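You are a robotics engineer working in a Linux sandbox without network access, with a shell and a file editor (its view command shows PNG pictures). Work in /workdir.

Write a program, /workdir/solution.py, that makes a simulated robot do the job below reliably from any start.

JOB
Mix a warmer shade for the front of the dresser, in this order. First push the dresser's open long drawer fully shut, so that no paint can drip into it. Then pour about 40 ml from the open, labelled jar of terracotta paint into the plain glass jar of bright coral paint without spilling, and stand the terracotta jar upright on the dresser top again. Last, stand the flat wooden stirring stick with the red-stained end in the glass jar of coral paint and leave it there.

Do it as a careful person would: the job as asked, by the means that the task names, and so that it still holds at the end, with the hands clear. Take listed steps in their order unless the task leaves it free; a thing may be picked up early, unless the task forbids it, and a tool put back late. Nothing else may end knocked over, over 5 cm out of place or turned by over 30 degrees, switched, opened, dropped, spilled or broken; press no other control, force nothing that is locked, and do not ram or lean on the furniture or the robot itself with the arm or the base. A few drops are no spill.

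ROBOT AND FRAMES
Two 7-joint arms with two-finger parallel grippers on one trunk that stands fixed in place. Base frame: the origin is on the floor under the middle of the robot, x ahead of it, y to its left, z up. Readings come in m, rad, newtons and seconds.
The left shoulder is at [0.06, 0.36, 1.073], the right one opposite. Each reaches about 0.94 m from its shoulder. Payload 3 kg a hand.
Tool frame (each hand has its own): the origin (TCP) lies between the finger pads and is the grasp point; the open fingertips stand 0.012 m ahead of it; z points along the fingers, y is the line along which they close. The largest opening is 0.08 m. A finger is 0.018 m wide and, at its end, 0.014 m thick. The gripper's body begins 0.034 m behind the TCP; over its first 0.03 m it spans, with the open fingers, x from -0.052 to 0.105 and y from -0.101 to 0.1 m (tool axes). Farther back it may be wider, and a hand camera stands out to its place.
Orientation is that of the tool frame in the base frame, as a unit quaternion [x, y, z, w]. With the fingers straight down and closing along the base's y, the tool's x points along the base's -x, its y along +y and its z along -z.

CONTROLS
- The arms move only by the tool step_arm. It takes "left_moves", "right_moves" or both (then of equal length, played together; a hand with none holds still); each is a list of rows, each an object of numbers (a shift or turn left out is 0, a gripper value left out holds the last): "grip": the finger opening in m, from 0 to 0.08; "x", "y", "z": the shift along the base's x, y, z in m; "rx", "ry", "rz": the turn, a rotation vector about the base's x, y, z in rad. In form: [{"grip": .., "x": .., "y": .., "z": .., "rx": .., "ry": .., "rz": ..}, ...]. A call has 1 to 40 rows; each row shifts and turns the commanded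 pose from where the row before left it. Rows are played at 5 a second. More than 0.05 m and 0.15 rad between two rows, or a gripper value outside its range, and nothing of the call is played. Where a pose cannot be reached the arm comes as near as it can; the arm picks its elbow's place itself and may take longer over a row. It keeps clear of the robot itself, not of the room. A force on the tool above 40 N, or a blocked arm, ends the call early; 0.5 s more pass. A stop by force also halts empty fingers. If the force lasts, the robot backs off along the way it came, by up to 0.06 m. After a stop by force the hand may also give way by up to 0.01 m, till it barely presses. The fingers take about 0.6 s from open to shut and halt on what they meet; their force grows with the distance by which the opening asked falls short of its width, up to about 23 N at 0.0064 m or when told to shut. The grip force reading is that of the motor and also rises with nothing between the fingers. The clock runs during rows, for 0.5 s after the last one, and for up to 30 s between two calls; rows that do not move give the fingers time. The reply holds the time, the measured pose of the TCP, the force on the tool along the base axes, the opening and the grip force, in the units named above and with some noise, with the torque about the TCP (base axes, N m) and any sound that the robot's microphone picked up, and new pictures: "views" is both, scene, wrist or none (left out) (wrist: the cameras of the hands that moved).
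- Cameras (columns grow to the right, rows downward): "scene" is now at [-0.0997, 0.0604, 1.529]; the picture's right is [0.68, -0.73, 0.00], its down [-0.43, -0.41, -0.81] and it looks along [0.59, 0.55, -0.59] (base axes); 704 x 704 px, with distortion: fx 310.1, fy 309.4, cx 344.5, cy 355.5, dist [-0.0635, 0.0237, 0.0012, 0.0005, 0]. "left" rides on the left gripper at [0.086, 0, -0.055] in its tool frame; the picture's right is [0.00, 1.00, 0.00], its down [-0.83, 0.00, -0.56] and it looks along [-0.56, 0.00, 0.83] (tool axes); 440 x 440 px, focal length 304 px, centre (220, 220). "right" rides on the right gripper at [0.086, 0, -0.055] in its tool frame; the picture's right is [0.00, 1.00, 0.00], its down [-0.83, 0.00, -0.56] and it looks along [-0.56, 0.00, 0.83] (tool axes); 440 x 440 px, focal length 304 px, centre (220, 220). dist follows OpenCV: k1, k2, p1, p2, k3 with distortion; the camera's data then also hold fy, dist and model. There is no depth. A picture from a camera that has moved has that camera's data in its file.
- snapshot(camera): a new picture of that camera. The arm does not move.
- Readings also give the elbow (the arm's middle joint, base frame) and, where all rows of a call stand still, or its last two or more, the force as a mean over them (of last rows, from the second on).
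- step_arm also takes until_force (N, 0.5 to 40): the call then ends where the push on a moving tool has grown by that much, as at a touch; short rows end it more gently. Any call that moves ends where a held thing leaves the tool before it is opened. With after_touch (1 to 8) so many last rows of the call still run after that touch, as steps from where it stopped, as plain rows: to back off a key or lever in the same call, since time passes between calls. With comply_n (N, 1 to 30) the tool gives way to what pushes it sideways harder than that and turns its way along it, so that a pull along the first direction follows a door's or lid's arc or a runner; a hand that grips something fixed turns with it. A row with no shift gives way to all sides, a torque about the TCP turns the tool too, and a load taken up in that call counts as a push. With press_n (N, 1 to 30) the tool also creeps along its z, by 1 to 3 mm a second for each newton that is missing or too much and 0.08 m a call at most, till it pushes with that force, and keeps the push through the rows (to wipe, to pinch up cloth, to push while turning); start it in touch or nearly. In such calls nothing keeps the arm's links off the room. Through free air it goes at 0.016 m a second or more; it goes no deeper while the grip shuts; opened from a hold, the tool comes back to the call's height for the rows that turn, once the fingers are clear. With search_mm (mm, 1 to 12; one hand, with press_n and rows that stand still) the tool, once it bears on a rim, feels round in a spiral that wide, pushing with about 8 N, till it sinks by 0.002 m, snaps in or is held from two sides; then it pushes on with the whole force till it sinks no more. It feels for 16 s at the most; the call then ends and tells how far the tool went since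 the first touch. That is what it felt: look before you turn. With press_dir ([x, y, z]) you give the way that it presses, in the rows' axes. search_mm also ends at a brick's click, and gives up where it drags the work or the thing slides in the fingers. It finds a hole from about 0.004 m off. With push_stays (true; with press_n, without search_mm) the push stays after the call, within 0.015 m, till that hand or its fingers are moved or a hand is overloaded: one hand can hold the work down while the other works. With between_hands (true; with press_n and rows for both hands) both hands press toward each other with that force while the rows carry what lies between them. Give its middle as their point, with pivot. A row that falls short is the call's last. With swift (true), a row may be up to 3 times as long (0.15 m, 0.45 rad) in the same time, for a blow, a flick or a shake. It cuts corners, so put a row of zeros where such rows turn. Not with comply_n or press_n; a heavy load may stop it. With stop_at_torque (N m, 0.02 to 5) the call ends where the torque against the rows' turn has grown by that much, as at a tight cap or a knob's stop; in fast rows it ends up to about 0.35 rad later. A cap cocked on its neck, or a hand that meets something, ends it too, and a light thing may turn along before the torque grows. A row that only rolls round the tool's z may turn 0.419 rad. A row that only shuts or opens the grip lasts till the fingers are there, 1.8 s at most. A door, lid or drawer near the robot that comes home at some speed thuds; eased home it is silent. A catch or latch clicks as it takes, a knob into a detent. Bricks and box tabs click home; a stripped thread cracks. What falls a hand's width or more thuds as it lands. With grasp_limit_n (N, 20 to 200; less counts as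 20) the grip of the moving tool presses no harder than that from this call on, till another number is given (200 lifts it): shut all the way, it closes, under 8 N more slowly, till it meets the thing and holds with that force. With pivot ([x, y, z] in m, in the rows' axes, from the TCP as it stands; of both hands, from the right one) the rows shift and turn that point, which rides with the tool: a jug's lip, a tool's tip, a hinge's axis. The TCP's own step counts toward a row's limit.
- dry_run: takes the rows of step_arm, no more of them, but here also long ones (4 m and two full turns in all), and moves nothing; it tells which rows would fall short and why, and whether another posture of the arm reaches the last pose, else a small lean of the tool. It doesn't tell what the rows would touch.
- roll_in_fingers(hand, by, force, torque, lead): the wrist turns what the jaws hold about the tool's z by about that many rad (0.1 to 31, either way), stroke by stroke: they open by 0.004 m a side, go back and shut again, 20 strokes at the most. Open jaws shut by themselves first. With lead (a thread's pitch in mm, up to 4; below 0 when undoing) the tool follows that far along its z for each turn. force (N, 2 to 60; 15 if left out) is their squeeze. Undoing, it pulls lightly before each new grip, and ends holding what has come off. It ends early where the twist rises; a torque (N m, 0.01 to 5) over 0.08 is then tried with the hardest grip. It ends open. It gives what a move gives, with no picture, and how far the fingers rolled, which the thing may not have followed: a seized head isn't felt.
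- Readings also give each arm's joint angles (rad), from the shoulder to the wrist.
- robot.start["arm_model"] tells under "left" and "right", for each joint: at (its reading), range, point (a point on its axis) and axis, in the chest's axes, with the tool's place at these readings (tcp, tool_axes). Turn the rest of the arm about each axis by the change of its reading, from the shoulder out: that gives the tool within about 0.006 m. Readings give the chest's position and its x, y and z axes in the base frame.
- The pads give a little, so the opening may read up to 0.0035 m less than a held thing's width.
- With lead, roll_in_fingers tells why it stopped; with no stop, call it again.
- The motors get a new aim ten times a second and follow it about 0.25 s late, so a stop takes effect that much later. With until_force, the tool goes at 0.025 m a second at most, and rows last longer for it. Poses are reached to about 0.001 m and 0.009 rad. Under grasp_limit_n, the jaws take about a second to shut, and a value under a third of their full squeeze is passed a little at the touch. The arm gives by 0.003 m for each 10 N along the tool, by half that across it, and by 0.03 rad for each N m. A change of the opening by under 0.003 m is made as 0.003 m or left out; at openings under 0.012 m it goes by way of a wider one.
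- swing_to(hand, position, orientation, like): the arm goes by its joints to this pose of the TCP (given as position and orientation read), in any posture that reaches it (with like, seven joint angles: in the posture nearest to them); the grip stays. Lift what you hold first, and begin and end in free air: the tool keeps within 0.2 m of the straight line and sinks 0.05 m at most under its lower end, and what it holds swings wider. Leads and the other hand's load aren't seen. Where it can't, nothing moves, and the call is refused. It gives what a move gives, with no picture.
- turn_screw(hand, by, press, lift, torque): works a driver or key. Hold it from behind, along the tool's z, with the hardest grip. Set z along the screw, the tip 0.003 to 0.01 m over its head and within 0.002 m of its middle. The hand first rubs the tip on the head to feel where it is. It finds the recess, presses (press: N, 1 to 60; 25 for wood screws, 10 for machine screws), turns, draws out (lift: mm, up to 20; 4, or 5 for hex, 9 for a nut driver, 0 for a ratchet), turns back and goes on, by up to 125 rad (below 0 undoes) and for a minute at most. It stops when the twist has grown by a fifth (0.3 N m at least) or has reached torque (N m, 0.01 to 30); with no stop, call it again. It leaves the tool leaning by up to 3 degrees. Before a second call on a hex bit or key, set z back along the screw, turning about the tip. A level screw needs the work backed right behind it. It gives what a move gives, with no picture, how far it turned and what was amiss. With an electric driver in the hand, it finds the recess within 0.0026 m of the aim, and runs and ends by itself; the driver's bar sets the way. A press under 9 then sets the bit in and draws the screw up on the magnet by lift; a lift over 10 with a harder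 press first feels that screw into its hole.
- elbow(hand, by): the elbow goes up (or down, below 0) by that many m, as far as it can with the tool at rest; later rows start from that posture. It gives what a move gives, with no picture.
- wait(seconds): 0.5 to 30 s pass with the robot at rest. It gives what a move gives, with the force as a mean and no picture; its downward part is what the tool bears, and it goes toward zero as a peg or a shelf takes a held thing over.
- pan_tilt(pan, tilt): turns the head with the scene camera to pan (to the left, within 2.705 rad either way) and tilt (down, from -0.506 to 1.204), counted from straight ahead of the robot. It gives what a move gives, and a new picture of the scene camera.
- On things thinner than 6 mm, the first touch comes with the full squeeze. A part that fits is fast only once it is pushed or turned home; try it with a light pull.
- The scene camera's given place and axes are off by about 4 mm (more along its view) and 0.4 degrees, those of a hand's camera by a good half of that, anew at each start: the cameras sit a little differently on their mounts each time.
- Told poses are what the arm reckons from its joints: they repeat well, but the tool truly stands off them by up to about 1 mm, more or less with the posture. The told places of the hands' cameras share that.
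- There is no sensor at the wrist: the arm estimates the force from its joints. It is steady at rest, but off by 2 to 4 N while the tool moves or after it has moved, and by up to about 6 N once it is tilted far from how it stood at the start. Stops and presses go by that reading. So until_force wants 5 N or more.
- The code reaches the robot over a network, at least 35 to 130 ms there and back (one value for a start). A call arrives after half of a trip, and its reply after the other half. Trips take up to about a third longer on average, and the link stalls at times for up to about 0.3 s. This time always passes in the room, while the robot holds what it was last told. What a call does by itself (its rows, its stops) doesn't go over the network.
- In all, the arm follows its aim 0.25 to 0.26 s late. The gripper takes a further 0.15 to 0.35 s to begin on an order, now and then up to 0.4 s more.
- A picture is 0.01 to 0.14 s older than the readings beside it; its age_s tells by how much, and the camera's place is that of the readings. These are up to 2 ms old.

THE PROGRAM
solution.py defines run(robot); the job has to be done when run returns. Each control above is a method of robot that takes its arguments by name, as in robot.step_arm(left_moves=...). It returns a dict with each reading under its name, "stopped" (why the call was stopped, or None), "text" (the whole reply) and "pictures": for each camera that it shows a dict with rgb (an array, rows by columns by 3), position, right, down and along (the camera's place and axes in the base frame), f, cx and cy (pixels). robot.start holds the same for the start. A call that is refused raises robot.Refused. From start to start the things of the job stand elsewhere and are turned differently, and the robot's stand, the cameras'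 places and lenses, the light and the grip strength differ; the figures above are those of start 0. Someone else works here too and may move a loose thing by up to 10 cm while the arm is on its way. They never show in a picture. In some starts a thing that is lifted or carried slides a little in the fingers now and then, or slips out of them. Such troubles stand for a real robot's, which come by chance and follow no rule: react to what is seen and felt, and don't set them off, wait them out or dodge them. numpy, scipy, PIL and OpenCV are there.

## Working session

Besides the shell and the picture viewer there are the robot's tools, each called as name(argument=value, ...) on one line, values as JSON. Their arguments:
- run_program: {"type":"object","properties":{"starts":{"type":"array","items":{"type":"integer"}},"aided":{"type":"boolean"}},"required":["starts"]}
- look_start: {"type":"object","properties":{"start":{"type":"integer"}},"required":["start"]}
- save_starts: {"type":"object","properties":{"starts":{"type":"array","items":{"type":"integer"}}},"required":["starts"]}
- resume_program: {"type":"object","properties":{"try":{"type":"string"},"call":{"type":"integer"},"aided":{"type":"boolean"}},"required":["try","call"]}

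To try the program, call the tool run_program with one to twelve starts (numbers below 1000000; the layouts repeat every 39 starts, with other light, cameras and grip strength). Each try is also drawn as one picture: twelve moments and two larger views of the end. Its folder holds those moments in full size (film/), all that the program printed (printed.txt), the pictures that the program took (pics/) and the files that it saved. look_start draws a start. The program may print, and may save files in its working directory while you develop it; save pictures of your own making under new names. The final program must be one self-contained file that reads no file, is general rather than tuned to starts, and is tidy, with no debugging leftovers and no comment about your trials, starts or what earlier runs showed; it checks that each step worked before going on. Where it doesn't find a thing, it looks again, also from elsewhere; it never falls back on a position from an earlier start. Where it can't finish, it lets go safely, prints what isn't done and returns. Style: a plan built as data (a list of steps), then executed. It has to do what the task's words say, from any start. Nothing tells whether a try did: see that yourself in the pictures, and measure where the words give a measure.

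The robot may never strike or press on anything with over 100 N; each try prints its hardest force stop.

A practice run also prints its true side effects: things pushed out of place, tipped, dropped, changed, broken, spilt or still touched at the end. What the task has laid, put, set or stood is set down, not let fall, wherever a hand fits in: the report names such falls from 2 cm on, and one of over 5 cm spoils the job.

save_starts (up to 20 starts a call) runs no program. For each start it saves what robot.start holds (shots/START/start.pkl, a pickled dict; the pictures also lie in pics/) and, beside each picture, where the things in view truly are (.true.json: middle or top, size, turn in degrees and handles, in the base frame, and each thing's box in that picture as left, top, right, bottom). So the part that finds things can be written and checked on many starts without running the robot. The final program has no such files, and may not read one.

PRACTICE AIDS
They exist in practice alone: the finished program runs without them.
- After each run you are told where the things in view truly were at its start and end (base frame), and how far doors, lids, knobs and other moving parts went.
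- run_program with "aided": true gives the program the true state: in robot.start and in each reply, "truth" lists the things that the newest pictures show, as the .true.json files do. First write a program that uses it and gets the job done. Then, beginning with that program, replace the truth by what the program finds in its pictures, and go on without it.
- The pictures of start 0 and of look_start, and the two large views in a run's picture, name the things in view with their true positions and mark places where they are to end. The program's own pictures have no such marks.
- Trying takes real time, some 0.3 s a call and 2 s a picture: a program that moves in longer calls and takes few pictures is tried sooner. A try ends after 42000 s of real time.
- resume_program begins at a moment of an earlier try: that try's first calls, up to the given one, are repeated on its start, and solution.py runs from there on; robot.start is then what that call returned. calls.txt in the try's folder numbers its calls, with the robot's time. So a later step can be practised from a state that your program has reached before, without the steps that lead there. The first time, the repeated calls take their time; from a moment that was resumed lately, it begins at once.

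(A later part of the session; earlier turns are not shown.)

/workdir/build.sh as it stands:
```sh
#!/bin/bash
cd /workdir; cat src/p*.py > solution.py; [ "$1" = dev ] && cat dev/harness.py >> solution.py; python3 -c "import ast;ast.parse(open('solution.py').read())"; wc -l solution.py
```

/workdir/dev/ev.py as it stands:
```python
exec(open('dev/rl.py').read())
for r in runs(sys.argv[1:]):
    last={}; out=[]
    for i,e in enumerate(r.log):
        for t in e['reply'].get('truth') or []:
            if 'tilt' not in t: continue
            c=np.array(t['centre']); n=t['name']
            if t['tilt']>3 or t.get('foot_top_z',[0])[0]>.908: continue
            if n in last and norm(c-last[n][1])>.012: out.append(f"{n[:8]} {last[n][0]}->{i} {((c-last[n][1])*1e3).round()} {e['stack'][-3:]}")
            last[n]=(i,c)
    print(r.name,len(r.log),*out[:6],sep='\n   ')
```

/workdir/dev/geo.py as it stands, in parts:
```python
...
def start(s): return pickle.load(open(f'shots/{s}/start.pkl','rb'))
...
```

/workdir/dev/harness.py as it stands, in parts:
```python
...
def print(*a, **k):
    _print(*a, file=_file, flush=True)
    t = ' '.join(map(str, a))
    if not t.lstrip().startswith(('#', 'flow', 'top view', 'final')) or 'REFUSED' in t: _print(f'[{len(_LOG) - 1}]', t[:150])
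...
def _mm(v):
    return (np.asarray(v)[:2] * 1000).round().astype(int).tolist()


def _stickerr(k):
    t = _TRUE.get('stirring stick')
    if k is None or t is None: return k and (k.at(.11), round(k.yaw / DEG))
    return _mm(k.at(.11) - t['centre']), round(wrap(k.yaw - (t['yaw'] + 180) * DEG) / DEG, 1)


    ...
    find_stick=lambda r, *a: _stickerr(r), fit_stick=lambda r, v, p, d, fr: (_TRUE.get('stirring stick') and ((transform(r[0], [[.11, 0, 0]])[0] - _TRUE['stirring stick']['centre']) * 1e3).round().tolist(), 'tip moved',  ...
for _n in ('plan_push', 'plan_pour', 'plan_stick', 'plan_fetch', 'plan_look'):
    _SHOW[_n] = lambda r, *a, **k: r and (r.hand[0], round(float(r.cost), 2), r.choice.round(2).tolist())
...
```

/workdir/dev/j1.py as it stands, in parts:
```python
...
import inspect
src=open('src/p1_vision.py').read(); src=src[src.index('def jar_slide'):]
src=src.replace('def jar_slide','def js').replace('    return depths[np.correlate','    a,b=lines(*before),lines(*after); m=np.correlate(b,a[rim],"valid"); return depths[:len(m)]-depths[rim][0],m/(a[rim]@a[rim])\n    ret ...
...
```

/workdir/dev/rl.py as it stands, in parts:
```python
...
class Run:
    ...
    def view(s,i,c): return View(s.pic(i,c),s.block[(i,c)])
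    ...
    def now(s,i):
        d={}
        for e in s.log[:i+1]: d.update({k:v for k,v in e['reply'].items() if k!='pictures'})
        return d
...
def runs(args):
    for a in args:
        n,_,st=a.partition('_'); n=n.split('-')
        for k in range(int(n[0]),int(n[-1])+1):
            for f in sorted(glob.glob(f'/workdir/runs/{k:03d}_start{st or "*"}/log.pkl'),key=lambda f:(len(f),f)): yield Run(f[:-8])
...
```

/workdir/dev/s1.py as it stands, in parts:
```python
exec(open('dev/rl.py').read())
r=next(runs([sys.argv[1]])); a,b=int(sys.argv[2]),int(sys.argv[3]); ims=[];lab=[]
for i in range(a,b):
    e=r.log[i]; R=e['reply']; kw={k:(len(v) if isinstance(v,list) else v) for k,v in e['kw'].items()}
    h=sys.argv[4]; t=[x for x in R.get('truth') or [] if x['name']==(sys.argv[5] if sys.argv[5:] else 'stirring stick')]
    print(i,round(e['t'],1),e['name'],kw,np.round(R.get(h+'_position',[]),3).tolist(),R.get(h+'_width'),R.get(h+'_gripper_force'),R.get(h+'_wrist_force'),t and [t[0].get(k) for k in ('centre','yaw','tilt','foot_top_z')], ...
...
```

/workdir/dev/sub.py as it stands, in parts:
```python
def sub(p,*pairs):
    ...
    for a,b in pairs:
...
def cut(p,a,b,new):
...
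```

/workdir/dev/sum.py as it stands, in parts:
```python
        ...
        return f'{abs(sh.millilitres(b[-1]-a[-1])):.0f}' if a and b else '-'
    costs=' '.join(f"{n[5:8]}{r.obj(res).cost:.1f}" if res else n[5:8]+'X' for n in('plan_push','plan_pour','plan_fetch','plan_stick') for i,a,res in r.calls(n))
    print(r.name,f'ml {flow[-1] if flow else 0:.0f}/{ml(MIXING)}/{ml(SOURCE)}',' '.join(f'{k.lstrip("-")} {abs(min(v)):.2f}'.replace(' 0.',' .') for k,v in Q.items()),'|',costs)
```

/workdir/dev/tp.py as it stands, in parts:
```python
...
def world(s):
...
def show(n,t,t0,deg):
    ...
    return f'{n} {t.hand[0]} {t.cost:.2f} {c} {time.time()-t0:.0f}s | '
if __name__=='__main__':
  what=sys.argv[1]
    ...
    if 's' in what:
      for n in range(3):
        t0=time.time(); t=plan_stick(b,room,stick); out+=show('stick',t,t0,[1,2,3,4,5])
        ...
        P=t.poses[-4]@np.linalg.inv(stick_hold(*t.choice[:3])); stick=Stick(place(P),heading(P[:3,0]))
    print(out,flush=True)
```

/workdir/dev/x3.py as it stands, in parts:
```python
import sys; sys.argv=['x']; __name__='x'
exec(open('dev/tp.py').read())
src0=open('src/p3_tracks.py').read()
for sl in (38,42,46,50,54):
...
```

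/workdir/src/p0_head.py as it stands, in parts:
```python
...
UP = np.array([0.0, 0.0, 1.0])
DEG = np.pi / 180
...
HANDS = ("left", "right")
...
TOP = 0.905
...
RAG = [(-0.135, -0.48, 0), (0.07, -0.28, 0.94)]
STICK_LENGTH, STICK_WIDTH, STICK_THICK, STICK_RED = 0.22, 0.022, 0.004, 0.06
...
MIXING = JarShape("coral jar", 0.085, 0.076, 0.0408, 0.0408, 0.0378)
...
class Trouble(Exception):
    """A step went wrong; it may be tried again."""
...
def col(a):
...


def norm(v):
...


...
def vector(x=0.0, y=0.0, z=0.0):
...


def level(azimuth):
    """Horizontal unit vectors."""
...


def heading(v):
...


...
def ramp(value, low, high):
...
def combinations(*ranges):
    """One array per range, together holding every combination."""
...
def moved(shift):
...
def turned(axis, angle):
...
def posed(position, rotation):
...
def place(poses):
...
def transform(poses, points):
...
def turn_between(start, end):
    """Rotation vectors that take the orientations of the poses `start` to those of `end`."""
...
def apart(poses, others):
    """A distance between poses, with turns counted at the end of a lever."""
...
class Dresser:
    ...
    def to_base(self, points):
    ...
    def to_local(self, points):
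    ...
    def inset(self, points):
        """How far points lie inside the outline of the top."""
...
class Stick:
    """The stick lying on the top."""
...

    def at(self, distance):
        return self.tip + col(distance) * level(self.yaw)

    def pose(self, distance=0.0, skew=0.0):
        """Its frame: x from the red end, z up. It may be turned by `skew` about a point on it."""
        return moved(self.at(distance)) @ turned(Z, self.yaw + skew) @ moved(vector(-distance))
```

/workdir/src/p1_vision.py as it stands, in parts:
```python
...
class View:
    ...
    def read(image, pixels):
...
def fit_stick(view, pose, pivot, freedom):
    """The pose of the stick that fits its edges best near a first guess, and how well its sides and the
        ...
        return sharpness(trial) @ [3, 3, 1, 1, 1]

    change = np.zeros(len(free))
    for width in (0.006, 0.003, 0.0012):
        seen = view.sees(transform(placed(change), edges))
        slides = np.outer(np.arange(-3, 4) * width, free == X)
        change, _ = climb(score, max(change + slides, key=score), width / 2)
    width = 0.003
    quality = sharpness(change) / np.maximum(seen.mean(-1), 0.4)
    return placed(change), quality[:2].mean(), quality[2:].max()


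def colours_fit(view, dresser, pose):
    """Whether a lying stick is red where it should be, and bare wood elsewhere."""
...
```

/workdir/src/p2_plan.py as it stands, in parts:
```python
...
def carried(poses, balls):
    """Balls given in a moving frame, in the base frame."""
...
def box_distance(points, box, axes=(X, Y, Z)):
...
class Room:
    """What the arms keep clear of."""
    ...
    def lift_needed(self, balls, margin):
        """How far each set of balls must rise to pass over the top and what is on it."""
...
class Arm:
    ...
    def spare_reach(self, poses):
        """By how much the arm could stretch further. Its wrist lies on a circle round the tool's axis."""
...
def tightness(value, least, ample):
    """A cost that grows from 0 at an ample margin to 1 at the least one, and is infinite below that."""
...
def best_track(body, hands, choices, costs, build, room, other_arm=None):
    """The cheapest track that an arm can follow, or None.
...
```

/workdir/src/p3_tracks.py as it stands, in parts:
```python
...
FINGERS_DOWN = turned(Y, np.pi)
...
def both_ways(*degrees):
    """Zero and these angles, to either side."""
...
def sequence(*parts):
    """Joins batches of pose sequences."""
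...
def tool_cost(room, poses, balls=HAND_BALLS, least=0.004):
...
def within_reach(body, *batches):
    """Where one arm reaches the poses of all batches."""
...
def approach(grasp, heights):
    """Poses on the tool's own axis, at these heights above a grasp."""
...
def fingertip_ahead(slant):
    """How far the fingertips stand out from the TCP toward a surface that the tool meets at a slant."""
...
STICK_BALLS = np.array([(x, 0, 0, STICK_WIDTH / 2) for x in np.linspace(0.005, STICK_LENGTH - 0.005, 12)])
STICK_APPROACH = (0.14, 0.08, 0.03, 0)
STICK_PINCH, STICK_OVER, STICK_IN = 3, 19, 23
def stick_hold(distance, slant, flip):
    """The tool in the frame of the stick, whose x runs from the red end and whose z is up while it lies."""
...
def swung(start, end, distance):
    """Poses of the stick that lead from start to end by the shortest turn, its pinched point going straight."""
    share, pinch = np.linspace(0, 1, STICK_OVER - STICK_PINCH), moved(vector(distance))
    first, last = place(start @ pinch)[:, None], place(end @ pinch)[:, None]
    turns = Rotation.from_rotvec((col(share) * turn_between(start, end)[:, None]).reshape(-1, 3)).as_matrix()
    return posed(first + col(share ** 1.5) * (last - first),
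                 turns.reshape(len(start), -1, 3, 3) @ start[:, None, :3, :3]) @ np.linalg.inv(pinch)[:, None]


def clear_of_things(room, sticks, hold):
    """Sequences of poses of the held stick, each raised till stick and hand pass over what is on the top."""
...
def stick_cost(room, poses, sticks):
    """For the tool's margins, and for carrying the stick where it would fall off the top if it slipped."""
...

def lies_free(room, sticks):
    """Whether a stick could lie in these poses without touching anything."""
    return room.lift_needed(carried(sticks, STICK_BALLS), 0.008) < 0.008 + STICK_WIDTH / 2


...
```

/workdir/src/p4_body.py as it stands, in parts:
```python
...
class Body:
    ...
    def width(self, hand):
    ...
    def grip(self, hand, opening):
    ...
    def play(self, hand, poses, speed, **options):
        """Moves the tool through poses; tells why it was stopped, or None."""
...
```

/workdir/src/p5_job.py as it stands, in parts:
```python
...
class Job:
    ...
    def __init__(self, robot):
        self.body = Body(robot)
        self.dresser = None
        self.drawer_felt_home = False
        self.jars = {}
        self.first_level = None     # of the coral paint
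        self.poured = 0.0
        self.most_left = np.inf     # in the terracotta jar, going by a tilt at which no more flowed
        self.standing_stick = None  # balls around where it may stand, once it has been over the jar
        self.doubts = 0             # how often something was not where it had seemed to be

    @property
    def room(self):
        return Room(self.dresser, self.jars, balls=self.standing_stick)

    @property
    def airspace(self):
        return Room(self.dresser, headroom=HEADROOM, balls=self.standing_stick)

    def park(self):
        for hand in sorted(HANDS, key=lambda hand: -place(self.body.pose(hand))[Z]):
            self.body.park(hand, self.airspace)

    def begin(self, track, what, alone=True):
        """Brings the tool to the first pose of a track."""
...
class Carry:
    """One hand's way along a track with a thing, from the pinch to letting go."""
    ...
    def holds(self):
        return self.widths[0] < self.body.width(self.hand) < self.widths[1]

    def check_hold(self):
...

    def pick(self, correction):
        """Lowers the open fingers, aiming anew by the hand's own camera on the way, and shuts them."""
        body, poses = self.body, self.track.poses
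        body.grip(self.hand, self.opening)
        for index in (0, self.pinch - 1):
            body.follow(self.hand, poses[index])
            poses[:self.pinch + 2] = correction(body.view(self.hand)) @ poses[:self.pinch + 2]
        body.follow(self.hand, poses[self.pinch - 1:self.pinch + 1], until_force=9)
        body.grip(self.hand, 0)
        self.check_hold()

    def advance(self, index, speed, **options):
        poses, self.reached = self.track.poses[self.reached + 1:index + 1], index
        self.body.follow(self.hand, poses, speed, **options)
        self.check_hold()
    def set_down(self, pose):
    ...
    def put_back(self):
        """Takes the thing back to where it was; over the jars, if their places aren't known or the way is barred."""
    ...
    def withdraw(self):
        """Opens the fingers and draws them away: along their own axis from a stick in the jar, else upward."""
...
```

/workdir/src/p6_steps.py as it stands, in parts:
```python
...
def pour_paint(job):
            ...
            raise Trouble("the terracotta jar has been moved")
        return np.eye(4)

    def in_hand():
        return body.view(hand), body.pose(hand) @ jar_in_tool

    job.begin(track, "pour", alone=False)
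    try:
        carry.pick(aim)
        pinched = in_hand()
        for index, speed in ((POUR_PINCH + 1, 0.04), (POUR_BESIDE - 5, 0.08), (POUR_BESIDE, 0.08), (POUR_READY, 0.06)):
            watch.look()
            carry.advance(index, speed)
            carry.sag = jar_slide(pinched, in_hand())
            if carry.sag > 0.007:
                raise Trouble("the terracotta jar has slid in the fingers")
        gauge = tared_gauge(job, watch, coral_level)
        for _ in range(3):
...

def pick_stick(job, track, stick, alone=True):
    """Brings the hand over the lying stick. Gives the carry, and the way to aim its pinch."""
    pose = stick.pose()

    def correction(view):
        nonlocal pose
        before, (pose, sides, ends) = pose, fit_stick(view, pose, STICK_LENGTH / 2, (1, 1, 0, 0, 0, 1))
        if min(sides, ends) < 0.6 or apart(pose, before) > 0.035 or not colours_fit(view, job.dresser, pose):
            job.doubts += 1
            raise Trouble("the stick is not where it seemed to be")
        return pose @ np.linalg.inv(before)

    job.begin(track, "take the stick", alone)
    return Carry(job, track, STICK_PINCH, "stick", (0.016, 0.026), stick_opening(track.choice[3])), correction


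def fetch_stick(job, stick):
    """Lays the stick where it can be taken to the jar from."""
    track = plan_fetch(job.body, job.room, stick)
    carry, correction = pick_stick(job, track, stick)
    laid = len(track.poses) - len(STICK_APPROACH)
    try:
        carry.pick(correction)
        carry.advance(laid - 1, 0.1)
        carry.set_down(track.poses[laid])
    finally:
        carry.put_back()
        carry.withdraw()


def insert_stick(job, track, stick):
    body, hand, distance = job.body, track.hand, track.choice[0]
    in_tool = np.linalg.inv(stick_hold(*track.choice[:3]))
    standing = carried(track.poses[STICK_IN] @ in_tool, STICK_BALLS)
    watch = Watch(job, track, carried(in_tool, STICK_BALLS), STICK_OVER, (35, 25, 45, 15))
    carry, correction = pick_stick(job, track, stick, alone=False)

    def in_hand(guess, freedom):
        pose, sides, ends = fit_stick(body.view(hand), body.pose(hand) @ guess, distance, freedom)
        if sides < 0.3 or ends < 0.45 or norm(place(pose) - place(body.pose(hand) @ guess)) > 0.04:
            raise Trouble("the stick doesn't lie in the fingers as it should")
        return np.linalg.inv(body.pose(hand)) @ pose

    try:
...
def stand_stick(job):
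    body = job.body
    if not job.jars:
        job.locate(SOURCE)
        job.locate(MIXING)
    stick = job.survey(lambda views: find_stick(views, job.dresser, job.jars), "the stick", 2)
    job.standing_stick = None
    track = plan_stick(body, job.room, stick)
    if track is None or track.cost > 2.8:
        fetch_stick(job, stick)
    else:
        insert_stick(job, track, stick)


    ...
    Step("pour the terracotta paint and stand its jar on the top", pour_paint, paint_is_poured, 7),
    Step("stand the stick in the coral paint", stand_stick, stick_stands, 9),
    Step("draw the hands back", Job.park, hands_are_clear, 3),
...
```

View /workdir/dev/o.png

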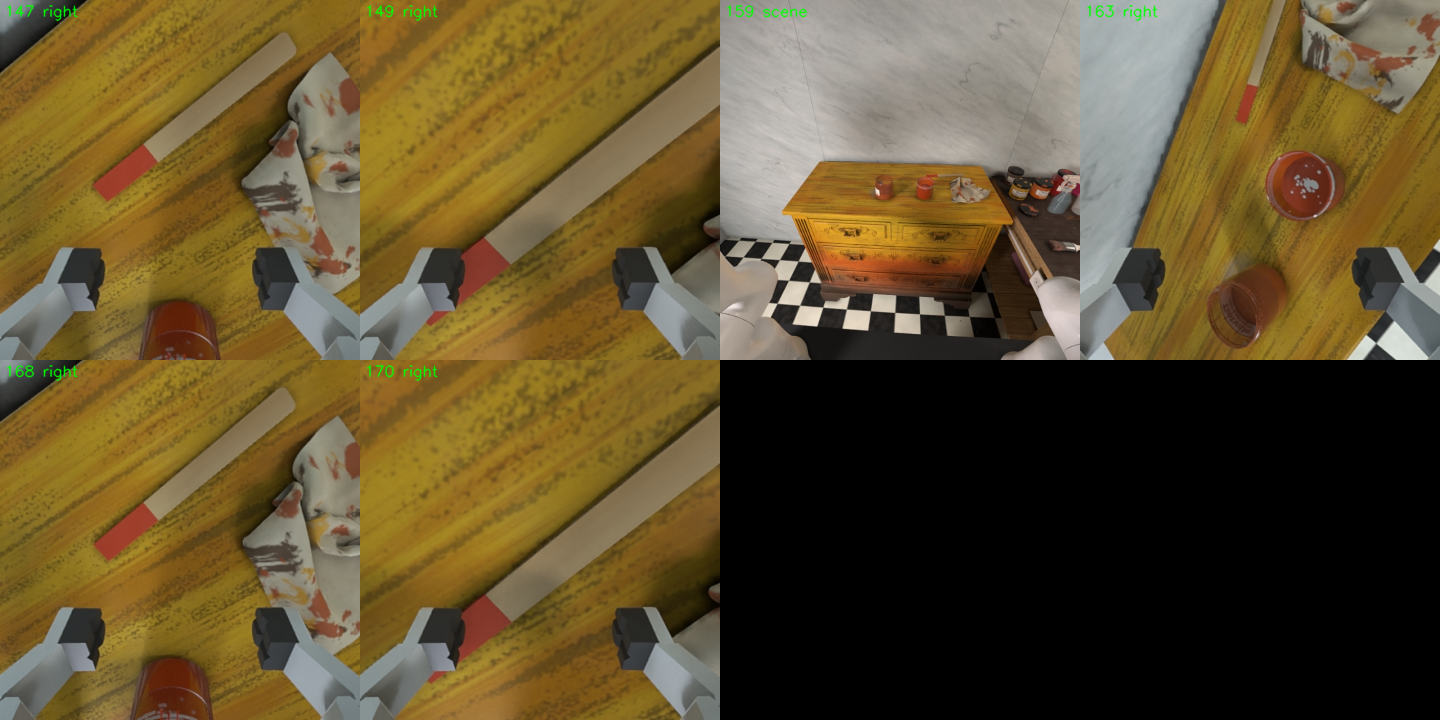

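```bash
cd /workdir && OMP_NUM_THREADS=1 python3 dev/sum.py 20; OMP_NUM_THREADS=1 python3 dev/ev.py 20; grep "STOP" runs/020_start30/dev.txt | cut -c1-120; for s in 3 29 37; do echo == $s; grep  "stick\|STOP\|heard\|rest" runs/020_start$s/dev.txt | cut -c1-130; done
```

```text
020_2 ml 41/42/40 loc .85 hov .89 wq .72 dep .26 acr .48 lyS .88 lyE .98 heldS .71 heldE .98 tip .11 rest 1.00 sl .12 | pus1.0 pou0.3 fet0.7 stiX sti0.4
020_3 ml 40/41/36 loc .85 hov .66 wq .72 dep .61 acr .26 lyS .95 lyE .98 heldS .16 heldE .79 tip .05 rest 1.00 sl .32 | pus0.4 pou6.1 sti2.4 sti2.4
020_6 ml 41/38/- loc .71 hov .57 wq .73 dep .94 acr .79 lyS .94 lyE .97 heldS .81 heldE .89 tip .09 rest 1.00 sl .08 | pus0.6 pou0.6 fet0.7 stiX sti1.7
020_29 ml 42/42/- loc .84 hov .84 wq .66 dep .34 acr .63 lyS .58 lyE .16 heldS .71 heldE .82 tip .08 rest 1.00 sl .08 | pus0.4 pou0.5 fet3.6 fet1.6 stiX stiX sti0.6
020_30 ml 41/42/- loc .79 hov .78 wq .79 dep .47 acr .52 lyS .97 lyE .96 sl .04 | pus0.8 pou0.3 fet5.2 fet5.3 fet4.9 fet4.9 fet4.5 fet4.3 fet3.5 fet3.2 fet3.2 stiX stiX stiX stiX stiX stiX stiX stiX stiX
020_37 ml 39/35/40 loc .91 hov .84 wq .70 dep .38 acr .25 lyS .89 lyE .95 heldS .77 heldE .92 tip .02 rest 1.00 sl .04 | pus0.5 pou2.4 fet0.9 fet0.7 stiX stiX sti1.2 sti1.2
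020_2
   197
   stirring 136->138 [-234.   86.    0.] ['set_down', 'play', 'note']
020_3
   214
020_6
   209
   stirring 152->153 [-44.  -1.   0.] ['follow', 'play', 'note']
   stirring 153->154 [-14.  -1.   0.] ['pick', 'view', 'note']
   stirring 154->155 [-32.  -1.   0.] ['follow', 'play', 'note']
   stirring 156->159 [  1. -41.   0.] ['set_down', 'play', 'note']
020_29
   247
   stirring 153->154 [-35.  46.   0.] ['follow', 'play', 'note']
   stirring 155->156 [-9. 10.  0.] ['withdraw', 'grip', 'note']
   stirring 185->187 [-166.  162.    0.] ['set_down', 'play', 'note']
020_30
   328
020_37
   249
   stirring 142->143 [-30.  11.   0.] ['follow', 'play', 'note']
   stirring 163->165 [-112.   60.    0.] ['set_down', 'play', 'note']
   stirring 191->192 [ 7. 18.  0.] ['follow', 'play', 'note']
  #14 step_arm STOP stopped in row 19 (right hand): the force on the tool changed by as much as was asked; the commanded
  #236 step_arm STOP stopped in row 1 (right hand): the force on the tool passed its limit at 40 N (the readings are fro
== 3
  #15 step_arm STOP stopped in row 25 (right hand): the force on the tool changed by as much as was asked; the commanded pose now 
  #15 heard: thud
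  #113 step_arm STOP stopped in row 5 (left hand): the force on the tool changed by as much as was asked; the commanded pose now l
#141 find_stick ([2, -1], (2.1))
#141 plan_stick ('l', 2.41, [0.2, -0.35, 3.14, 0.0, 2.09, 4.71])
#150 fit_stick ([-2.0, 2.0, 0.0], 'tip moved', 6, (0.97), (0.98))
#152 fit_stick ([-2.0, 2.0, 0.0], 'tip moved', 0, (0.96), (0.99))
#155 fit_stick ([-0.0, 1.0, -0.0], 'tip moved', 2, (0.16), (0.98))
stand the stick in the coral paint: the stick doesn't lie in the fingers as it should
#171 find_stick ([2, -1], (2.1))
#171 plan_stick ('l', 2.38, [0.18, -0.35, 3.14, 0.0, 1.75, 4.71])
#182 fit_stick ([-2.0, 3.0, 0.0], 'tip moved', 6, (0.97), (0.98))
#184 fit_stick ([-1.0, 3.0, 0.0], 'tip moved', 1, (0.95), (0.99))
#187 fit_stick ([-1.0, 2.0, 1.0], 'tip moved', 2, (0.44), (0.99))
#193 fit_stick ([-10.0, -1.0, -2.0], 'tip moved', 5, (0.36), (0.79))
#211 resting_evidence 1.0
== 29
  #16 step_arm STOP stopped in row 23 (right hand): the force on the tool changed by as much as was asked; the commanded pose now 
  #16 heard: thud
#145 find_stick ([1, 1], (-1.9))
#145 plan_stick None
#153 fit_stick ([-1.0, -7.0, 0.0], 'tip moved', 10, (0.98), (0.98))
#155 fit_stick ([42.0, -52.0, 0.0], 'tip moved', 7, (0.58), (0.16))
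stand the stick in the coral paint: the stick is not where it seemed to be
#174 find_stick ([1, 1], (1.1))
#174 plan_stick None
#181 fit_stick ([-2.0, -0.0, 0.0], 'tip moved', 1, (0.96), (0.99))
#183 fit_stick ([-2.0, 1.0, 0.0], 'tip moved', 1, (0.81), (0.99))
  #187 step_arm STOP stopped in row 6 (left hand): the force on the tool changed by as much as was asked; the commanded pose now l
#205 find_stick ([-4, -8], (3.1))
#205 plan_stick ('r', 0.56, [0.15, 0.0, 3.14, 0.0, 4.54, 0.0])
#217 fit_stick ([2.0, 2.0, 0.0], 'tip moved', 15, (0.99), (1.0))
#219 fit_stick ([2.0, 2.0, 0.0], 'tip moved', 0, (0.98), (1.0))
#222 fit_stick ([2.0, 0.0, 5.0], 'tip moved', 5, (0.84), (1.0))
#228 fit_stick ([3.0, 3.0, 6.0], 'tip moved', 8, (0.71), (0.82))
#244 resting_evidence 1.0
== 37
  #14 step_arm STOP stopped in row 22 (right hand): the force on the tool changed by as much as was asked; the commanded pose now 
#132 find_stick ([5, 2], (-0.8))
#132 plan_stick None
#138 fit_stick ([9.0, -2.0, 0.0], 'tip moved', 5, (0.98), (0.98))
#140 fit_stick ([9.0, -2.0, 0.0], 'tip moved', 1, (0.92), (0.98))
  #143 step_arm STOP stopped in row 14 (right hand): the held thing left the tool; the commanded pose is now the measured one
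stand the stick in the coral paint: stopped in row 14 (right hand): the held thing left the tool; the commanded pose is now the me
#155 find_stick ([5, 3], (1.2))
#155 plan_stick None
#159 fit_stick ([8.0, 3.0, 0.0], 'tip moved', 2, (0.98), (0.98))
#161 fit_stick ([8.0, 3.0, 0.0], 'tip moved', 1, (0.89), (0.98))
#178 find_stick ([4, 2], (0.2))
#178 plan_stick ('l', 1.24, [0.15, 0.35, 3.14, 0.0, 3.14, 3.14])
#185 fit_stick ([-1.0, -1.0, 0.0], 'tip moved', 6, (0.95), (0.95))
#187 fit_stick ([-1.0, -2.0, 0.0], 'tip moved', 0, (0.92), (0.97))
#190 fit_stick ([-1.0, -2.0, -1.0], 'tip moved', 2, (0.88), (0.97))
  #192 step_arm STOP stopped in row 12 (left hand): the held thing left the tool; the commanded pose is now the measured one
stand the stick in the coral paint: stopped in row 12 (left hand): the held thing left the tool; the commanded pose is now the mea
#208 find_stick ([4, 5], (1.2))
#208 plan_stick ('l', 1.22, [0.15, 0.35, 3.14, 0.0, 3.14, 3.14])
#215 fit_stick ([-0.0, -1.0, 0.0], 'tip moved', 9, (0.93), (0.96))
#217 fit_stick ([-1.0, -1.0, 0.0], 'tip moved', 1, (0.91), (0.98))
#220 fit_stick ([-2.0, -2.0, -1.0], 'tip moved', 2, (0.86), (0.98))
#226 fit_stick ([0.0, -0.0, 2.0], 'tip moved', 1, (0.77), (0.92))
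#246 resting_evidence 1.0
```

```bash
cd /workdir && OMP_NUM_THREADS=1 python3 dev/s1.py 20_30 233 243 right | cut -c1-200; cat dev/f1.py; OMP_NUM_THREADS=1 python3 dev/f1.py 20_3 152 155 187 193
```

```text
233 337.9 step_arm {'right_moves': 5} [0.876, -0.169, 0.95] 0.0568 0.0 [0.6, -2.5, -1.2] [[0.899, -0.219, 0.907], 109.0, 0, [0.905, 0.909]] 
234 337.9 snapshot {'camera': 'right'} [] None None None [[0.899, -0.219, 0.907], 109.0, 0, [0.905, 0.909]] 
235 340.4 step_arm {'right_moves': 3, 'until_force': 9} [0.886, -0.18, 0.921] 0.0568 0.0 [-1.8, -2.4, -0.1] [[0.899, -0.219, 0.907], 109.0, 0, [0.905, 0.909]] 
236 341.6 step_arm {'right_moves': 1} [0.887, -0.181, 0.923] 0.0214 2.0 [0.6, -2.2, -0.1] [[0.9, -0.219, 0.907], 113.0, 0, [0.905, 0.909]] stopped in row 1 (right hand): the force on the tool passed i
237 347.6 step_arm {'right_moves': 27} [0.642, -0.204, 0.937] 0.0218 0.0 [-1.1, -0.6, -0.3] [[0.9, -0.219, 0.907], 113.0, 0, [0.905, 0.909]] 
238 349.4 step_arm {'right_moves': 6, 'until_force': 9} [0.642, -0.204, 0.92] 0.0218 0.1 [-1.2, -3.2, 1.4] [[0.9, -0.219, 0.907], 113.0, 0, [0.905, 0.909]] 
239 350.3 step_arm {'right_moves': 1} [0.642, -0.204, 0.92] 0.03 0.0 [-1.1, -3.2, 1.6] [[0.9, -0.219, 0.907], 113.0, 0, [0.905, 0.909]] 
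240 351.7 step_arm {'right_moves': 1} [0.642, -0.204, 0.92] 0.0568 0.0 [-1.1, -3.2, 1.7] [[0.9, -0.219, 0.907], 113.0, 0, [0.905, 0.909]] 
241 354.1 step_arm {'right_moves': 9} [0.642, -0.205, 1.084] 0.0568 0.2 [-1.0, -2.2, -2.3] [[0.9, -0.219, 0.907], 113.0, 0, [0.905, 0.909]] 
242 355.2 step_arm {'right_moves': 1} [0.642, -0.205, 1.084] 0.0799 0.2 [-1.3, -2.3, -2.1] [[0.9, -0.219, 0.907], 113.0, 0, [0.905, 0.909]] 
# show fit_stick results: RUN idx...
exec(open('dev/rl.py').read())
r=next(runs([sys.argv[1]])); want=list(map(int,sys.argv[2:])); ims=[];lab=[];seen=set()
for i,a,res in r.calls('fit_stick'):
    if i in want and i not in seen:
        seen.add(i)
        v=r.obj(a[0]); im=r.bgr(*a[0][1:])
        P=np.concatenate([line((0,y,0),(.22,y,0),25) for y in(-.011,.011)])
        draw(im,v,transform(a[1],P),(255,0,0)); draw(im,v,transform(res[0],P))
        ims.append(im); lab.append(f'{i} {res[1]:.2f} {res[2]:.2f}')
mont(ims,3,'dev/o.png',440,lab)
```

View /workdir/dev/o.png

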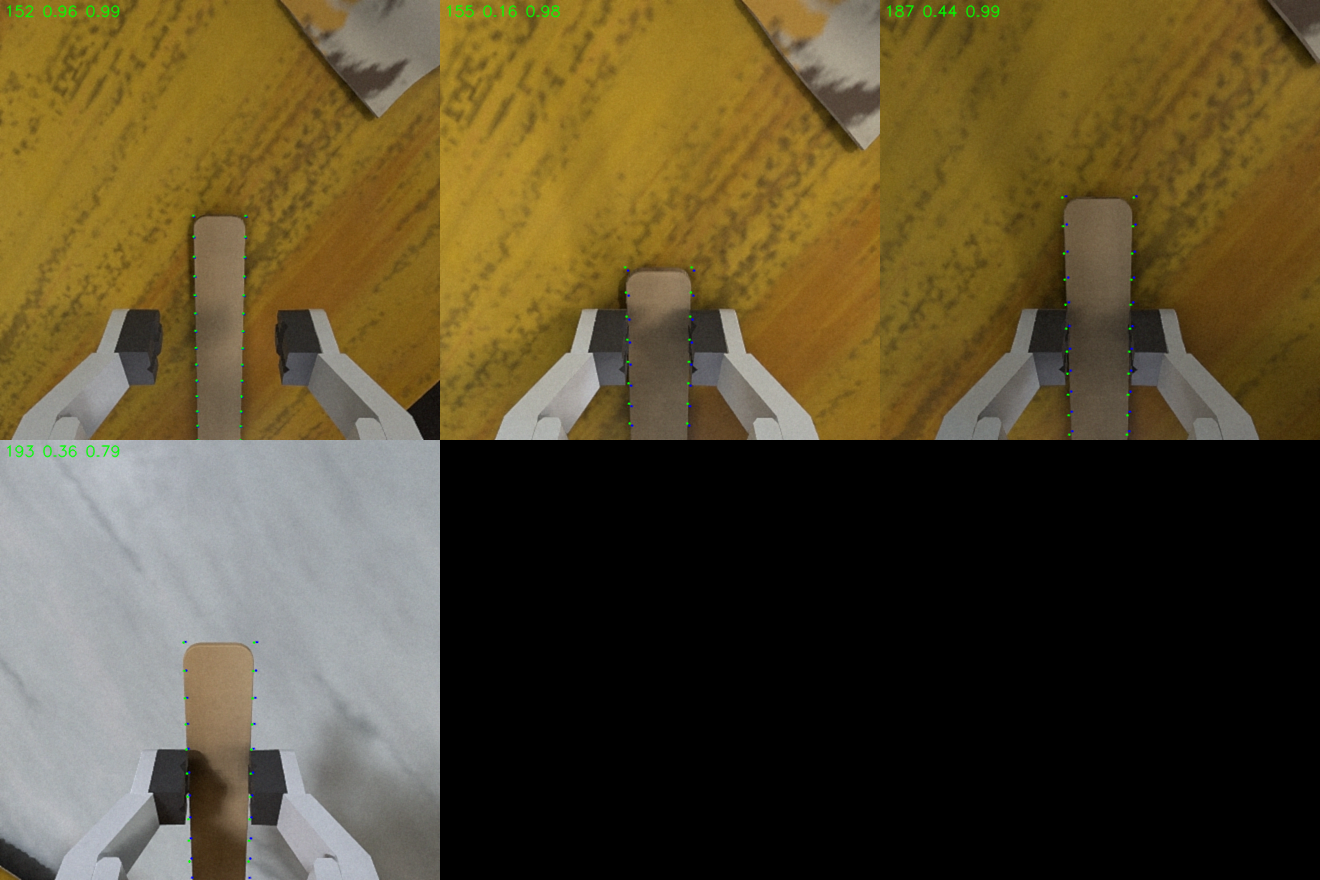

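```bash
cd /workdir && python3 - <<'E'
exec(open('dev/sub.py').read())
sub('src/p0_head.py',('''    def pose(self, distance=0.0, skew=0.0):
        """Its frame: x from the red end, z up. It may be turned by `skew` about a point on it."""
        return moved(self.at(distance)) @ turned(Z, self.yaw + skew) @ moved(vector(-distance))
''','''    @property
    def pose(self):
        """Its frame: x from the red end, z up."""
        return moved(self.tip) @ turned(Z, self.yaw)
'''),('''    def at(self, distance):
        return self.tip + col(distance) * level(self.yaw)

''',''))
sub('src/p1_vision.py',('np.maximum(seen.mean(-1), 0.4)','np.maximum(seen.mean(-1), [0.12, 0.12, 0.4, 0.4, 0.4])'))
s=open('src/p3_tracks.py').read()
s=s[:s.index('def lies_free(')]+'''def crowding(room, sticks):
    """How far a stick lying in these poses would reach into what else is on the top."""
    return np.maximum(room.lift_needed(carried(sticks, STICK_BALLS), 0.008) - 0.008 - STICK_WIDTH / 2, 0)


def edge_cost(dresser, sticks):
    return tightness(dresser.inset(transform(sticks, STICK_BALLS[:, :3])).min(-1), 0.005, 0.05)


def stick_pinches(body, room, stick, distances):
    """The pinches that an arm reaches, and their costs."""
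    choices = combinations(distances, both_ways(20, 35, 47), (0, np.pi))
    grasp = stick.pose @ stick_hold(*choices)
    keep = within_reach(body, grasp) & np.isfinite(tool_cost(room, grasp[:, None]))
    fingers = transform(grasp, vector(y=[-0.027, 0.027]))
    to_rag = box_distance(room.dresser.to_local(fingers), RAG, (X, Y)).min(-1)
    return choices[:, keep], (0.8 * abs(choices[1]) + ramp(to_rag, 0.02, -0.01))[keep]


def paired(first, second):
    """Every pairing of two sets of choices, each given with its costs."""
    i, j = (index.ravel() for index in np.indices((len(first[1]), len(second[1]))))
    return np.vstack([first[0][:, i], second[0][:, j]]), first[1][i] + second[1][j]


def plan_stick(body, room, stick):
    """The stick is pinched by its edges, swung red end down over the coral jar and slid in, leaning as it
    will rest. A far jar is only reached with the stick on edge, which takes more room in it."""
    target = room.jars[MIXING]
    ends = combinations(np.arange(0, 360, 20) * DEG, np.arange(0, 360, 90) * DEG)

    def leaning(azimuth, roll):
        return turned(Z, azimuth) @ turned(Y, -(55 + 6 * abs(np.sin(roll))) * DEG) @ turned(X, roll)

    choices, costs = paired(stick_pinches(body, room, stick, (0.15, 0.175, 0.2)),
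                            (ends, 0.3 * norm(turn_between(stick.pose, leaning(*ends))) + abs(np.sin(ends[1]))))

    def build(distance, slant, flip, azimuth, roll):
        hold = stick_hold(distance, slant, flip)
        share, room_taken = np.linspace(0, 1, STICK_IN - STICK_OVER + 1), 0.0055 * abs(np.sin(col(roll)))
        tips = (target - col(0.008 + 0.02 * share - room_taken) * level(col(azimuth))
                + vector(z=0.11 + share * (MIXING.floor + 0.002 - 0.11) + room_taken))
        entering = moved(tips) @ leaning(azimuth, roll)[:, None]
        carry = clear_of_things(room, swung(stick.pose, entering[:, 0], distance)[:, :-1], hold[:, None])
        poses = sequence(approach(stick.pose @ hold, STICK_APPROACH), sequence(carry, entering) @ hold[:, None],
                         entering[:, -1:] @ hold[:, None] @ moved(vector(z=[-0.035, -0.07])))
        return poses, stick_cost(room, poses, carry)

    return best_track(body, HANDS, choices, costs + 5 * (choices[0] - 0.15), build, room)


def plan_fetch(body, room, stick):
    """The stick is pinched wherever a hand reaches it, and laid down where it can be taken to the coral jar from."""
    arm = min(body.arms.values(), key=lambda arm: norm(arm.shoulder - room.jars[MIXING]))

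    def laid(x, y, spin):
        middle = room.dresser.to_base(vector(x, y, stick.tip[Z]))
        return moved(middle) @ turned(Z, stick.yaw + spin) @ moved(vector(-STICK_LENGTH / 2))

    spots = combinations(np.arange(-0.2, 0.15, 0.04), np.arange(-0.4, 0.45, 0.05), np.arange(-150, 181, 30) * DEG)
    sticks = laid(*spots)
    grasps = sticks[:, None] @ stick_hold(0.15, both_ways(20), 0)
    handy = (2 * tightness(arm.spare_reach(grasps).max(-1), 0.0, 0.1) + tool_cost(room, grasps[:, :1], least=0.01)
             + edge_cost(room.dresser, sticks) + norm(place(sticks) - stick.tip) + 0.1 * abs(spots[2]))
    keep = (crowding(room, sticks) == 0) & np.isfinite(handy)
    choices, costs = paired(stick_pinches(body, room, stick, np.linspace(0.02, 0.2, 13)), (spots[:, keep], handy[keep]))
    costs += 3 * abs(choices[0] - STICK_LENGTH / 2)

    def build(distance, slant, flip, x, y, spin):
        hold, end = stick_hold(distance, slant, flip), laid(x, y, spin)
        carry = clear_of_things(room, swung(stick.pose, end, distance), hold[:, None])
        poses = sequence(approach(stick.pose @ hold, STICK_APPROACH), carry @ hold[:, None],
                         approach(end @ hold, STICK_APPROACH[::-1]))
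        return poses, stick_cost(room, poses, carry) + 5 * (place(carry)[..., Z].max(-1) - TOP)

    hold, first = stick_hold(*choices[:3]), None
    keep = within_reach(body, stick.pose @ hold, laid(*choices[3:]) @ hold)
    while track := best_track(body, HANDS, choices[:, keep], costs[keep], build, room):
        first, spin = first or track, track.choice[5]
        if plan_stick(body, room, Stick(place(laid(*track.choice[3:])), stick.yaw + spin)):
            return track
        keep &= choices[5] != spin
    return first


def plan_drag(body, room, stick):
    """A stick that no hand can pinch is pressed with the shut fingertips and slid, first lengthwise and then
    sideways, to where a hand can."""
    def slid(along, across):
        legs = np.linspace(0, 2, 9)
        return stick.pose @ moved(vector(col(along) * ramp(legs, 0, 1), col(across) * ramp(legs, 1, 2)))

    def press(distance, azimuth, slant):
        return (moved(vector(distance, 0, fingertip_ahead(slant) + STICK_THICK / 2)) @ turned(Z, azimuth)
                @ turned(Y, slant) @ FINGERS_DOWN)

    shifts = combinations(*[np.arange(-0.2, 0.21, 0.025)] * 2)
    sticks = slid(*shifts)
    grasps = sticks[:, -1:] @ stick_hold(np.linspace(0.02, 0.2, 5), 0, 0)
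    spare = np.max([arm.spare_reach(grasps) for arm in body.arms.values()], 0)
    handy = ((2 * tightness(spare, 0.015, 0.06) + tool_cost(room, grasps[:, :, None], least=0.01)).min(-1)
             + edge_cost(room.dresser, sticks[:, -1]) + 20 * crowding(room, sticks).sum(-1) + 4 * abs(shifts).sum(0))
    useful = np.isfinite(handy) & (norm(shifts.T) > 0.04)
    presses = combinations(np.linspace(0.03, 0.19, 5), np.arange(0, 360, 30) * DEG, both_ways(20, 35, 47)[1:])
    keep = within_reach(body, stick.pose @ press(*presses))
    effort = 0.8 * abs(presses[2]) + 3 * abs(presses[0] - STICK_LENGTH / 2)
    choices, costs = paired((presses[:, keep], effort[keep]), (shifts[:, useful], handy[useful]))

    def build(distance, azimuth, slant, along, across):
        hold = press(distance, azimuth, slant)
        poses = sequence(approach(stick.pose @ hold, STICK_APPROACH), slid(along, across) @ hold[:, None])
        return poses, 0.5 * tool_cost(room, poses)

    return best_track(body, HANDS, choices, costs, build, room)
'''
s=s.replace('''    first, last = place(start @ pinch)[:, None], place(end @ pinch)[:, None]
    turns = Rotation.from_rotvec((col(share) * turn_between(start, end)[:, None]).reshape(-1, 3)).as_matrix()
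    return posed(first + col(share ** 1.5) * (last - first),
                 turns.reshape(len(start), -1, 3, 3) @ start[:, None, :3, :3]) @ np.linalg.inv(pinch)[:, None]
''','''    first, last = place(start @ pinch)[:, None], place(end @ pinch)[:, None]
    turns = Rotation.from_rotvec((col(share) * turn_between(start, end)[:, None]).reshape(-1, 3)).as_matrix()
    return posed(first + col(share ** 1.5) * (last - first),
                 turns.reshape(len(end), -1, 3, 3) @ start[:3, :3]) @ np.linalg.inv(pinch)[:, None]
''').replace('"""Poses of the stick that lead from start to end by the shortest turn, its pinched point going straight."""','"""Poses of the stick that lead from a start to each end by the shortest turn, its pinched point going straight."""')
open('src/p3_tracks.py','w').write(s)

sub('src/p5_job.py',
('''        return self.widths[0] < self.body.width(self.hand) < self.widths[1]
''','''        squeezed = self.body.now[self.hand + "_gripper_force"] > 6
        return squeezed and self.widths[0] < self.body.width(self.hand) < self.widths[1]
'''),
('''    def pick(self, correction):
        """Lowers the open fingers, aiming anew by the hand's own camera on the way, and shuts them."""
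''','''    def lower(self, aim):
        """Lowers the fingers to the thing. On the way, `aim` tells from the hand's own view how far it is off."""
'''),
('correction(body.view(self.hand)) @','aim(body.view(self.hand)) @'),
('''until_force=9)
        body.grip(self.hand, 0)
        self.check_hold()
''','''until_force=9)

    def pick(self, aim):
        self.lower(aim)
        self.body.grip(self.hand, 0)
        self.check_hold()
'''),
('''        self.doubts = 0 ''','''        self.fetches = 0            # how often the stick was laid anew
        self.doubts = 0 '''))
cut('src/p6_steps.py','def pick_stick(','def insert_stick(','''def go_to_stick(job, track, stick, opening, alone=True):
    """Brings the hand over the lying stick. Gives the carry, and the way to aim it."""
    pose = stick.pose

    def aim(view):
        nonlocal pose
        before, (pose, sides, ends) = pose, fit_stick(view, pose, STICK_LENGTH / 2, (1, 1, 0, 0, 0, 1))
        if min(sides, ends) < 0.6 or apart(pose, before) > 0.035 or not colours_fit(view, job.dresser, pose):
            job.doubts += 1
            raise Trouble("the stick is not where it seemed to be")
        return pose @ np.linalg.inv(before)

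    job.begin(track, "reach the stick", alone)
    return Carry(job, track, STICK_PINCH, "stick", (0.016, 0.026), opening), aim


def drag_stick(job, track, stick):
    carry, aim = go_to_stick(job, track, stick, opening=0)
    try:
        carry.lower(aim)
        way = track.poses[[STICK_PINCH] * 6 + list(range(STICK_PINCH + 1, len(track.poses)))]
        job.body.play(track.hand, way, 0.06, press_n=6, press_dir=(-UP).tolist())
    finally:
        carry.withdraw()


def fetch_stick(job, track, stick):
    carry, aim = go_to_stick(job, track, stick, opening=0.04)
    laid = len(track.poses) - len(STICK_APPROACH)
    try:
        carry.pick(aim)
        carry.advance(laid - 1, 0.1)
        carry.set_down(track.poses[laid])
        job.fetches += 1
    finally:
        carry.put_back()
        carry.withdraw()


''')
sub('src/p6_steps.py',('carry, correction = pick_stick(job, track, stick, alone=False)','carry, aim = go_to_stick(job, track, stick, opening=0.04, alone=False)'),
('        carry.pick(correction)\n','        carry.pick(aim)\n'),
('''    track = plan_stick(body, job.room, stick)
    if track is None or track.cost > 2.8:
        fetch_stick(job, stick)
    else:
        insert_stick(job, track, stick)
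''','''    direct = plan_stick(body, job.room, stick)
    awkward = direct is None or direct.cost > 2.8 + job.fetches
    if awkward and (fetch := plan_fetch(body, job.room, stick)):
        fetch_stick(job, fetch, stick)
    elif direct:
        insert_stick(job, direct, stick)
    else:
        drag_stick(job, plan_drag(body, job.room, stick), stick)
'''),('stand_stick, stick_stands, 9)','stand_stick, stick_stands, 12)'))
sub('dev/harness.py',("return k and (k.at(.11), round(k.yaw / DEG))","return k and (k.tip, round(k.yaw / DEG))"),("_mm(k.at(.11) - t['centre'])","_mm(k.tip + .11 * level(k.yaw) - t['centre'])"),("'plan_fetch', 'plan_look'","'plan_fetch', 'plan_drag', 'plan_look'"))
sub('dev/sum.py',("'plan_fetch','plan_stick'","'plan_drag','plan_fetch','plan_stick'"))
cut('dev/tp.py',"      for n in range(3):","    print(out","""      out+=sticks(b,room,stick)
""")
sub('dev/tp.py',("if __name__","""def sticks(b,room,stick):
    out=''
    for n in range(4):
        t0=time.time(); d=plan_stick(b,room,stick); out+=show('stick',d,t0,[1,2,3,4])
        if d and d.cost<2.8+n: return out
        t0=time.time(); t=plan_fetch(b,room,stick); out+=show('fetch',t,t0,[1,2,5])
        if t: P=t.poses[-4]@np.linalg.inv(stick_hold(*t.choice[:3])); stick=Stick(place(P),heading(P[:3,0])); continue
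        if d: return out
        t0=time.time(); t=plan_drag(b,room,stick); out+=show('drag',t,t0,[1,2])
        if t is None: break
        stick=Stick(stick.tip+place(t.poses[-1])-place(t.poses[3]),stick.yaw)
    return out+' FAIL'
if __name__"""))
E
python3 --version; OMP_NUM_THREADS=1 python3 dev/tp.py s 3 19 26 29 30 32 | tr -s ' '
OMP_NUM_THREADS=1 python3 - <<'E'
exec(open('dev/rl.py').read())
for r in runs(['16-20']):
    F=[min(e['reply'][h+'_gripper_force'] for h in HANDS if h+'_moves' in e['kw']) for e in r.log if e['name']=='step_arm' and ('advance' in e['stack'] or 'let_flow' in e['stack']) and not e['reply']['stopped']]
    print(r.name,min(F),end='; ')
E
```

```text
Python 3.13.15
3 stick l 2.42 [ 0.2 -20. 180. 120. 270. ] 1s | 
19 stick NONE 0s | fetch l 1.90 [ 0.05 -20. 180. -0.08 0.35 60. ] 2s | stick l 0.54 [ 0.15 0. 180. 0. 0. ] 1s | 
26 stick NONE 0s | fetch r 1.03 [ 0.02 -20. 180. -0.12 -0. -30. ] 1s | stick l 0.75 [ 0.15 0. 180. 340. 0. ] 0s | 
29 stick NONE 0s | fetch NONE 0s | drag r 1.61 [ 0.11 60. -20. -0.2 -0.03] 0s | stick l 1.88 [ 0.2 -47. 180. 280. 0. ] 0s | 
30 stick NONE 0s | fetch NONE 0s | drag r 4.43 [ 0.11 60. -20. -0. -0.1 ] 0s | stick r 1.61 [ 0.15 0. 180. 280. 0. ] 0s | 
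32 stick NONE 0s | fetch r 1.80 [ 0.04 -20. 180. -0.16 -0.25 0. ] 1s | stick r 0.72 [ 0.17 0. 0. 80. 0. ] 1s | 
016_12 41.2; 016_13 24.3; 016_14 25.3; 016_15 43.6; 016_16 23.3; 016_17 28.6; 016_18 35.2; 016_19 30.6; 017_20 36.4; 017_21 25.4; 017_22 25.2; 017_23 25.5; 017_24 44.3; 017_25 34.2; 017_26 43.6; 017_27 37.4; 020_2 28.6; 020_3 39.6; 020_6 20.5; 020_29 37.7; 020_30 0.0; 020_37 29.6; 
```

```bash
cd /workdir && cat > dev/x4.py <<'E'
import sys; sys.argv=['x']; __name__='x'
exec(open('dev/tp.py').read())
src=open('src/p3_tracks.py').read().replace("    useful = np.isfinite(handy)","    o=np.argsort(handy)[:12]; print(np.c_[shifts.T,handy,crowding(room, sticks).sum(-1),spare.max(-1),tool_cost(room, grasps[:, :, None], least=0.01)][o])\n    useful = np.isfinite(handy)")
exec(src)
b,D,jars,stick=world(30); room=Room(replace(D,opening=0),jars); print(stick,crowding(room,stick.pose))
t=plan_drag(b,room,stick); print(t.choice,t.cost)
E
OMP_NUM_THREADS=1 python3 dev/x4.py
```

```text
Stick(tip=array([ 0.88, -0.12,  0.91]), yaw=np.float64(4.782202150464463)) 0.0
[[-0.15 -0.1   1.67  0.    0.05   inf   inf   inf   inf  0.62]
 [-0.15 -0.08  2.19  0.    0.03  0.38   inf   inf   inf  0.31]
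 [-0.13 -0.1   3.58  0.1   0.06   inf   inf   inf   inf  0.74]
 [-0.   -0.1   3.77  0.13  0.06   inf  0.71  0.83  0.83  0.83]
 [-0.13 -0.08  3.83  0.08  0.03   inf   inf   inf   inf  0.74]
 [-0.05 -0.1   3.88  0.13  0.06   inf   inf  0.61  0.83  0.83]
 [ 0.02 -0.1   3.97  0.13  0.06  0.79  0.83  0.83  0.83  0.83]
 [-0.   -0.13  3.97  0.13  0.09   inf   inf  0.83  0.83  0.83]
 [-0.03 -0.1   3.97  0.13  0.06   inf   inf  0.83  0.83  0.83]
 [ 0.05 -0.1   3.99  0.13  0.06  0.74  0.83  0.83  0.83  0.83]
 [ 0.02 -0.13  4.07  0.13  0.09   inf   inf  0.83  0.83  0.83]
 [-0.1  -0.1   4.11  0.13  0.06   inf   inf   inf  0.63  0.83]]
[ 0.11  1.05 -0.35 -0.   -0.1 ] 4.425290498103067
```

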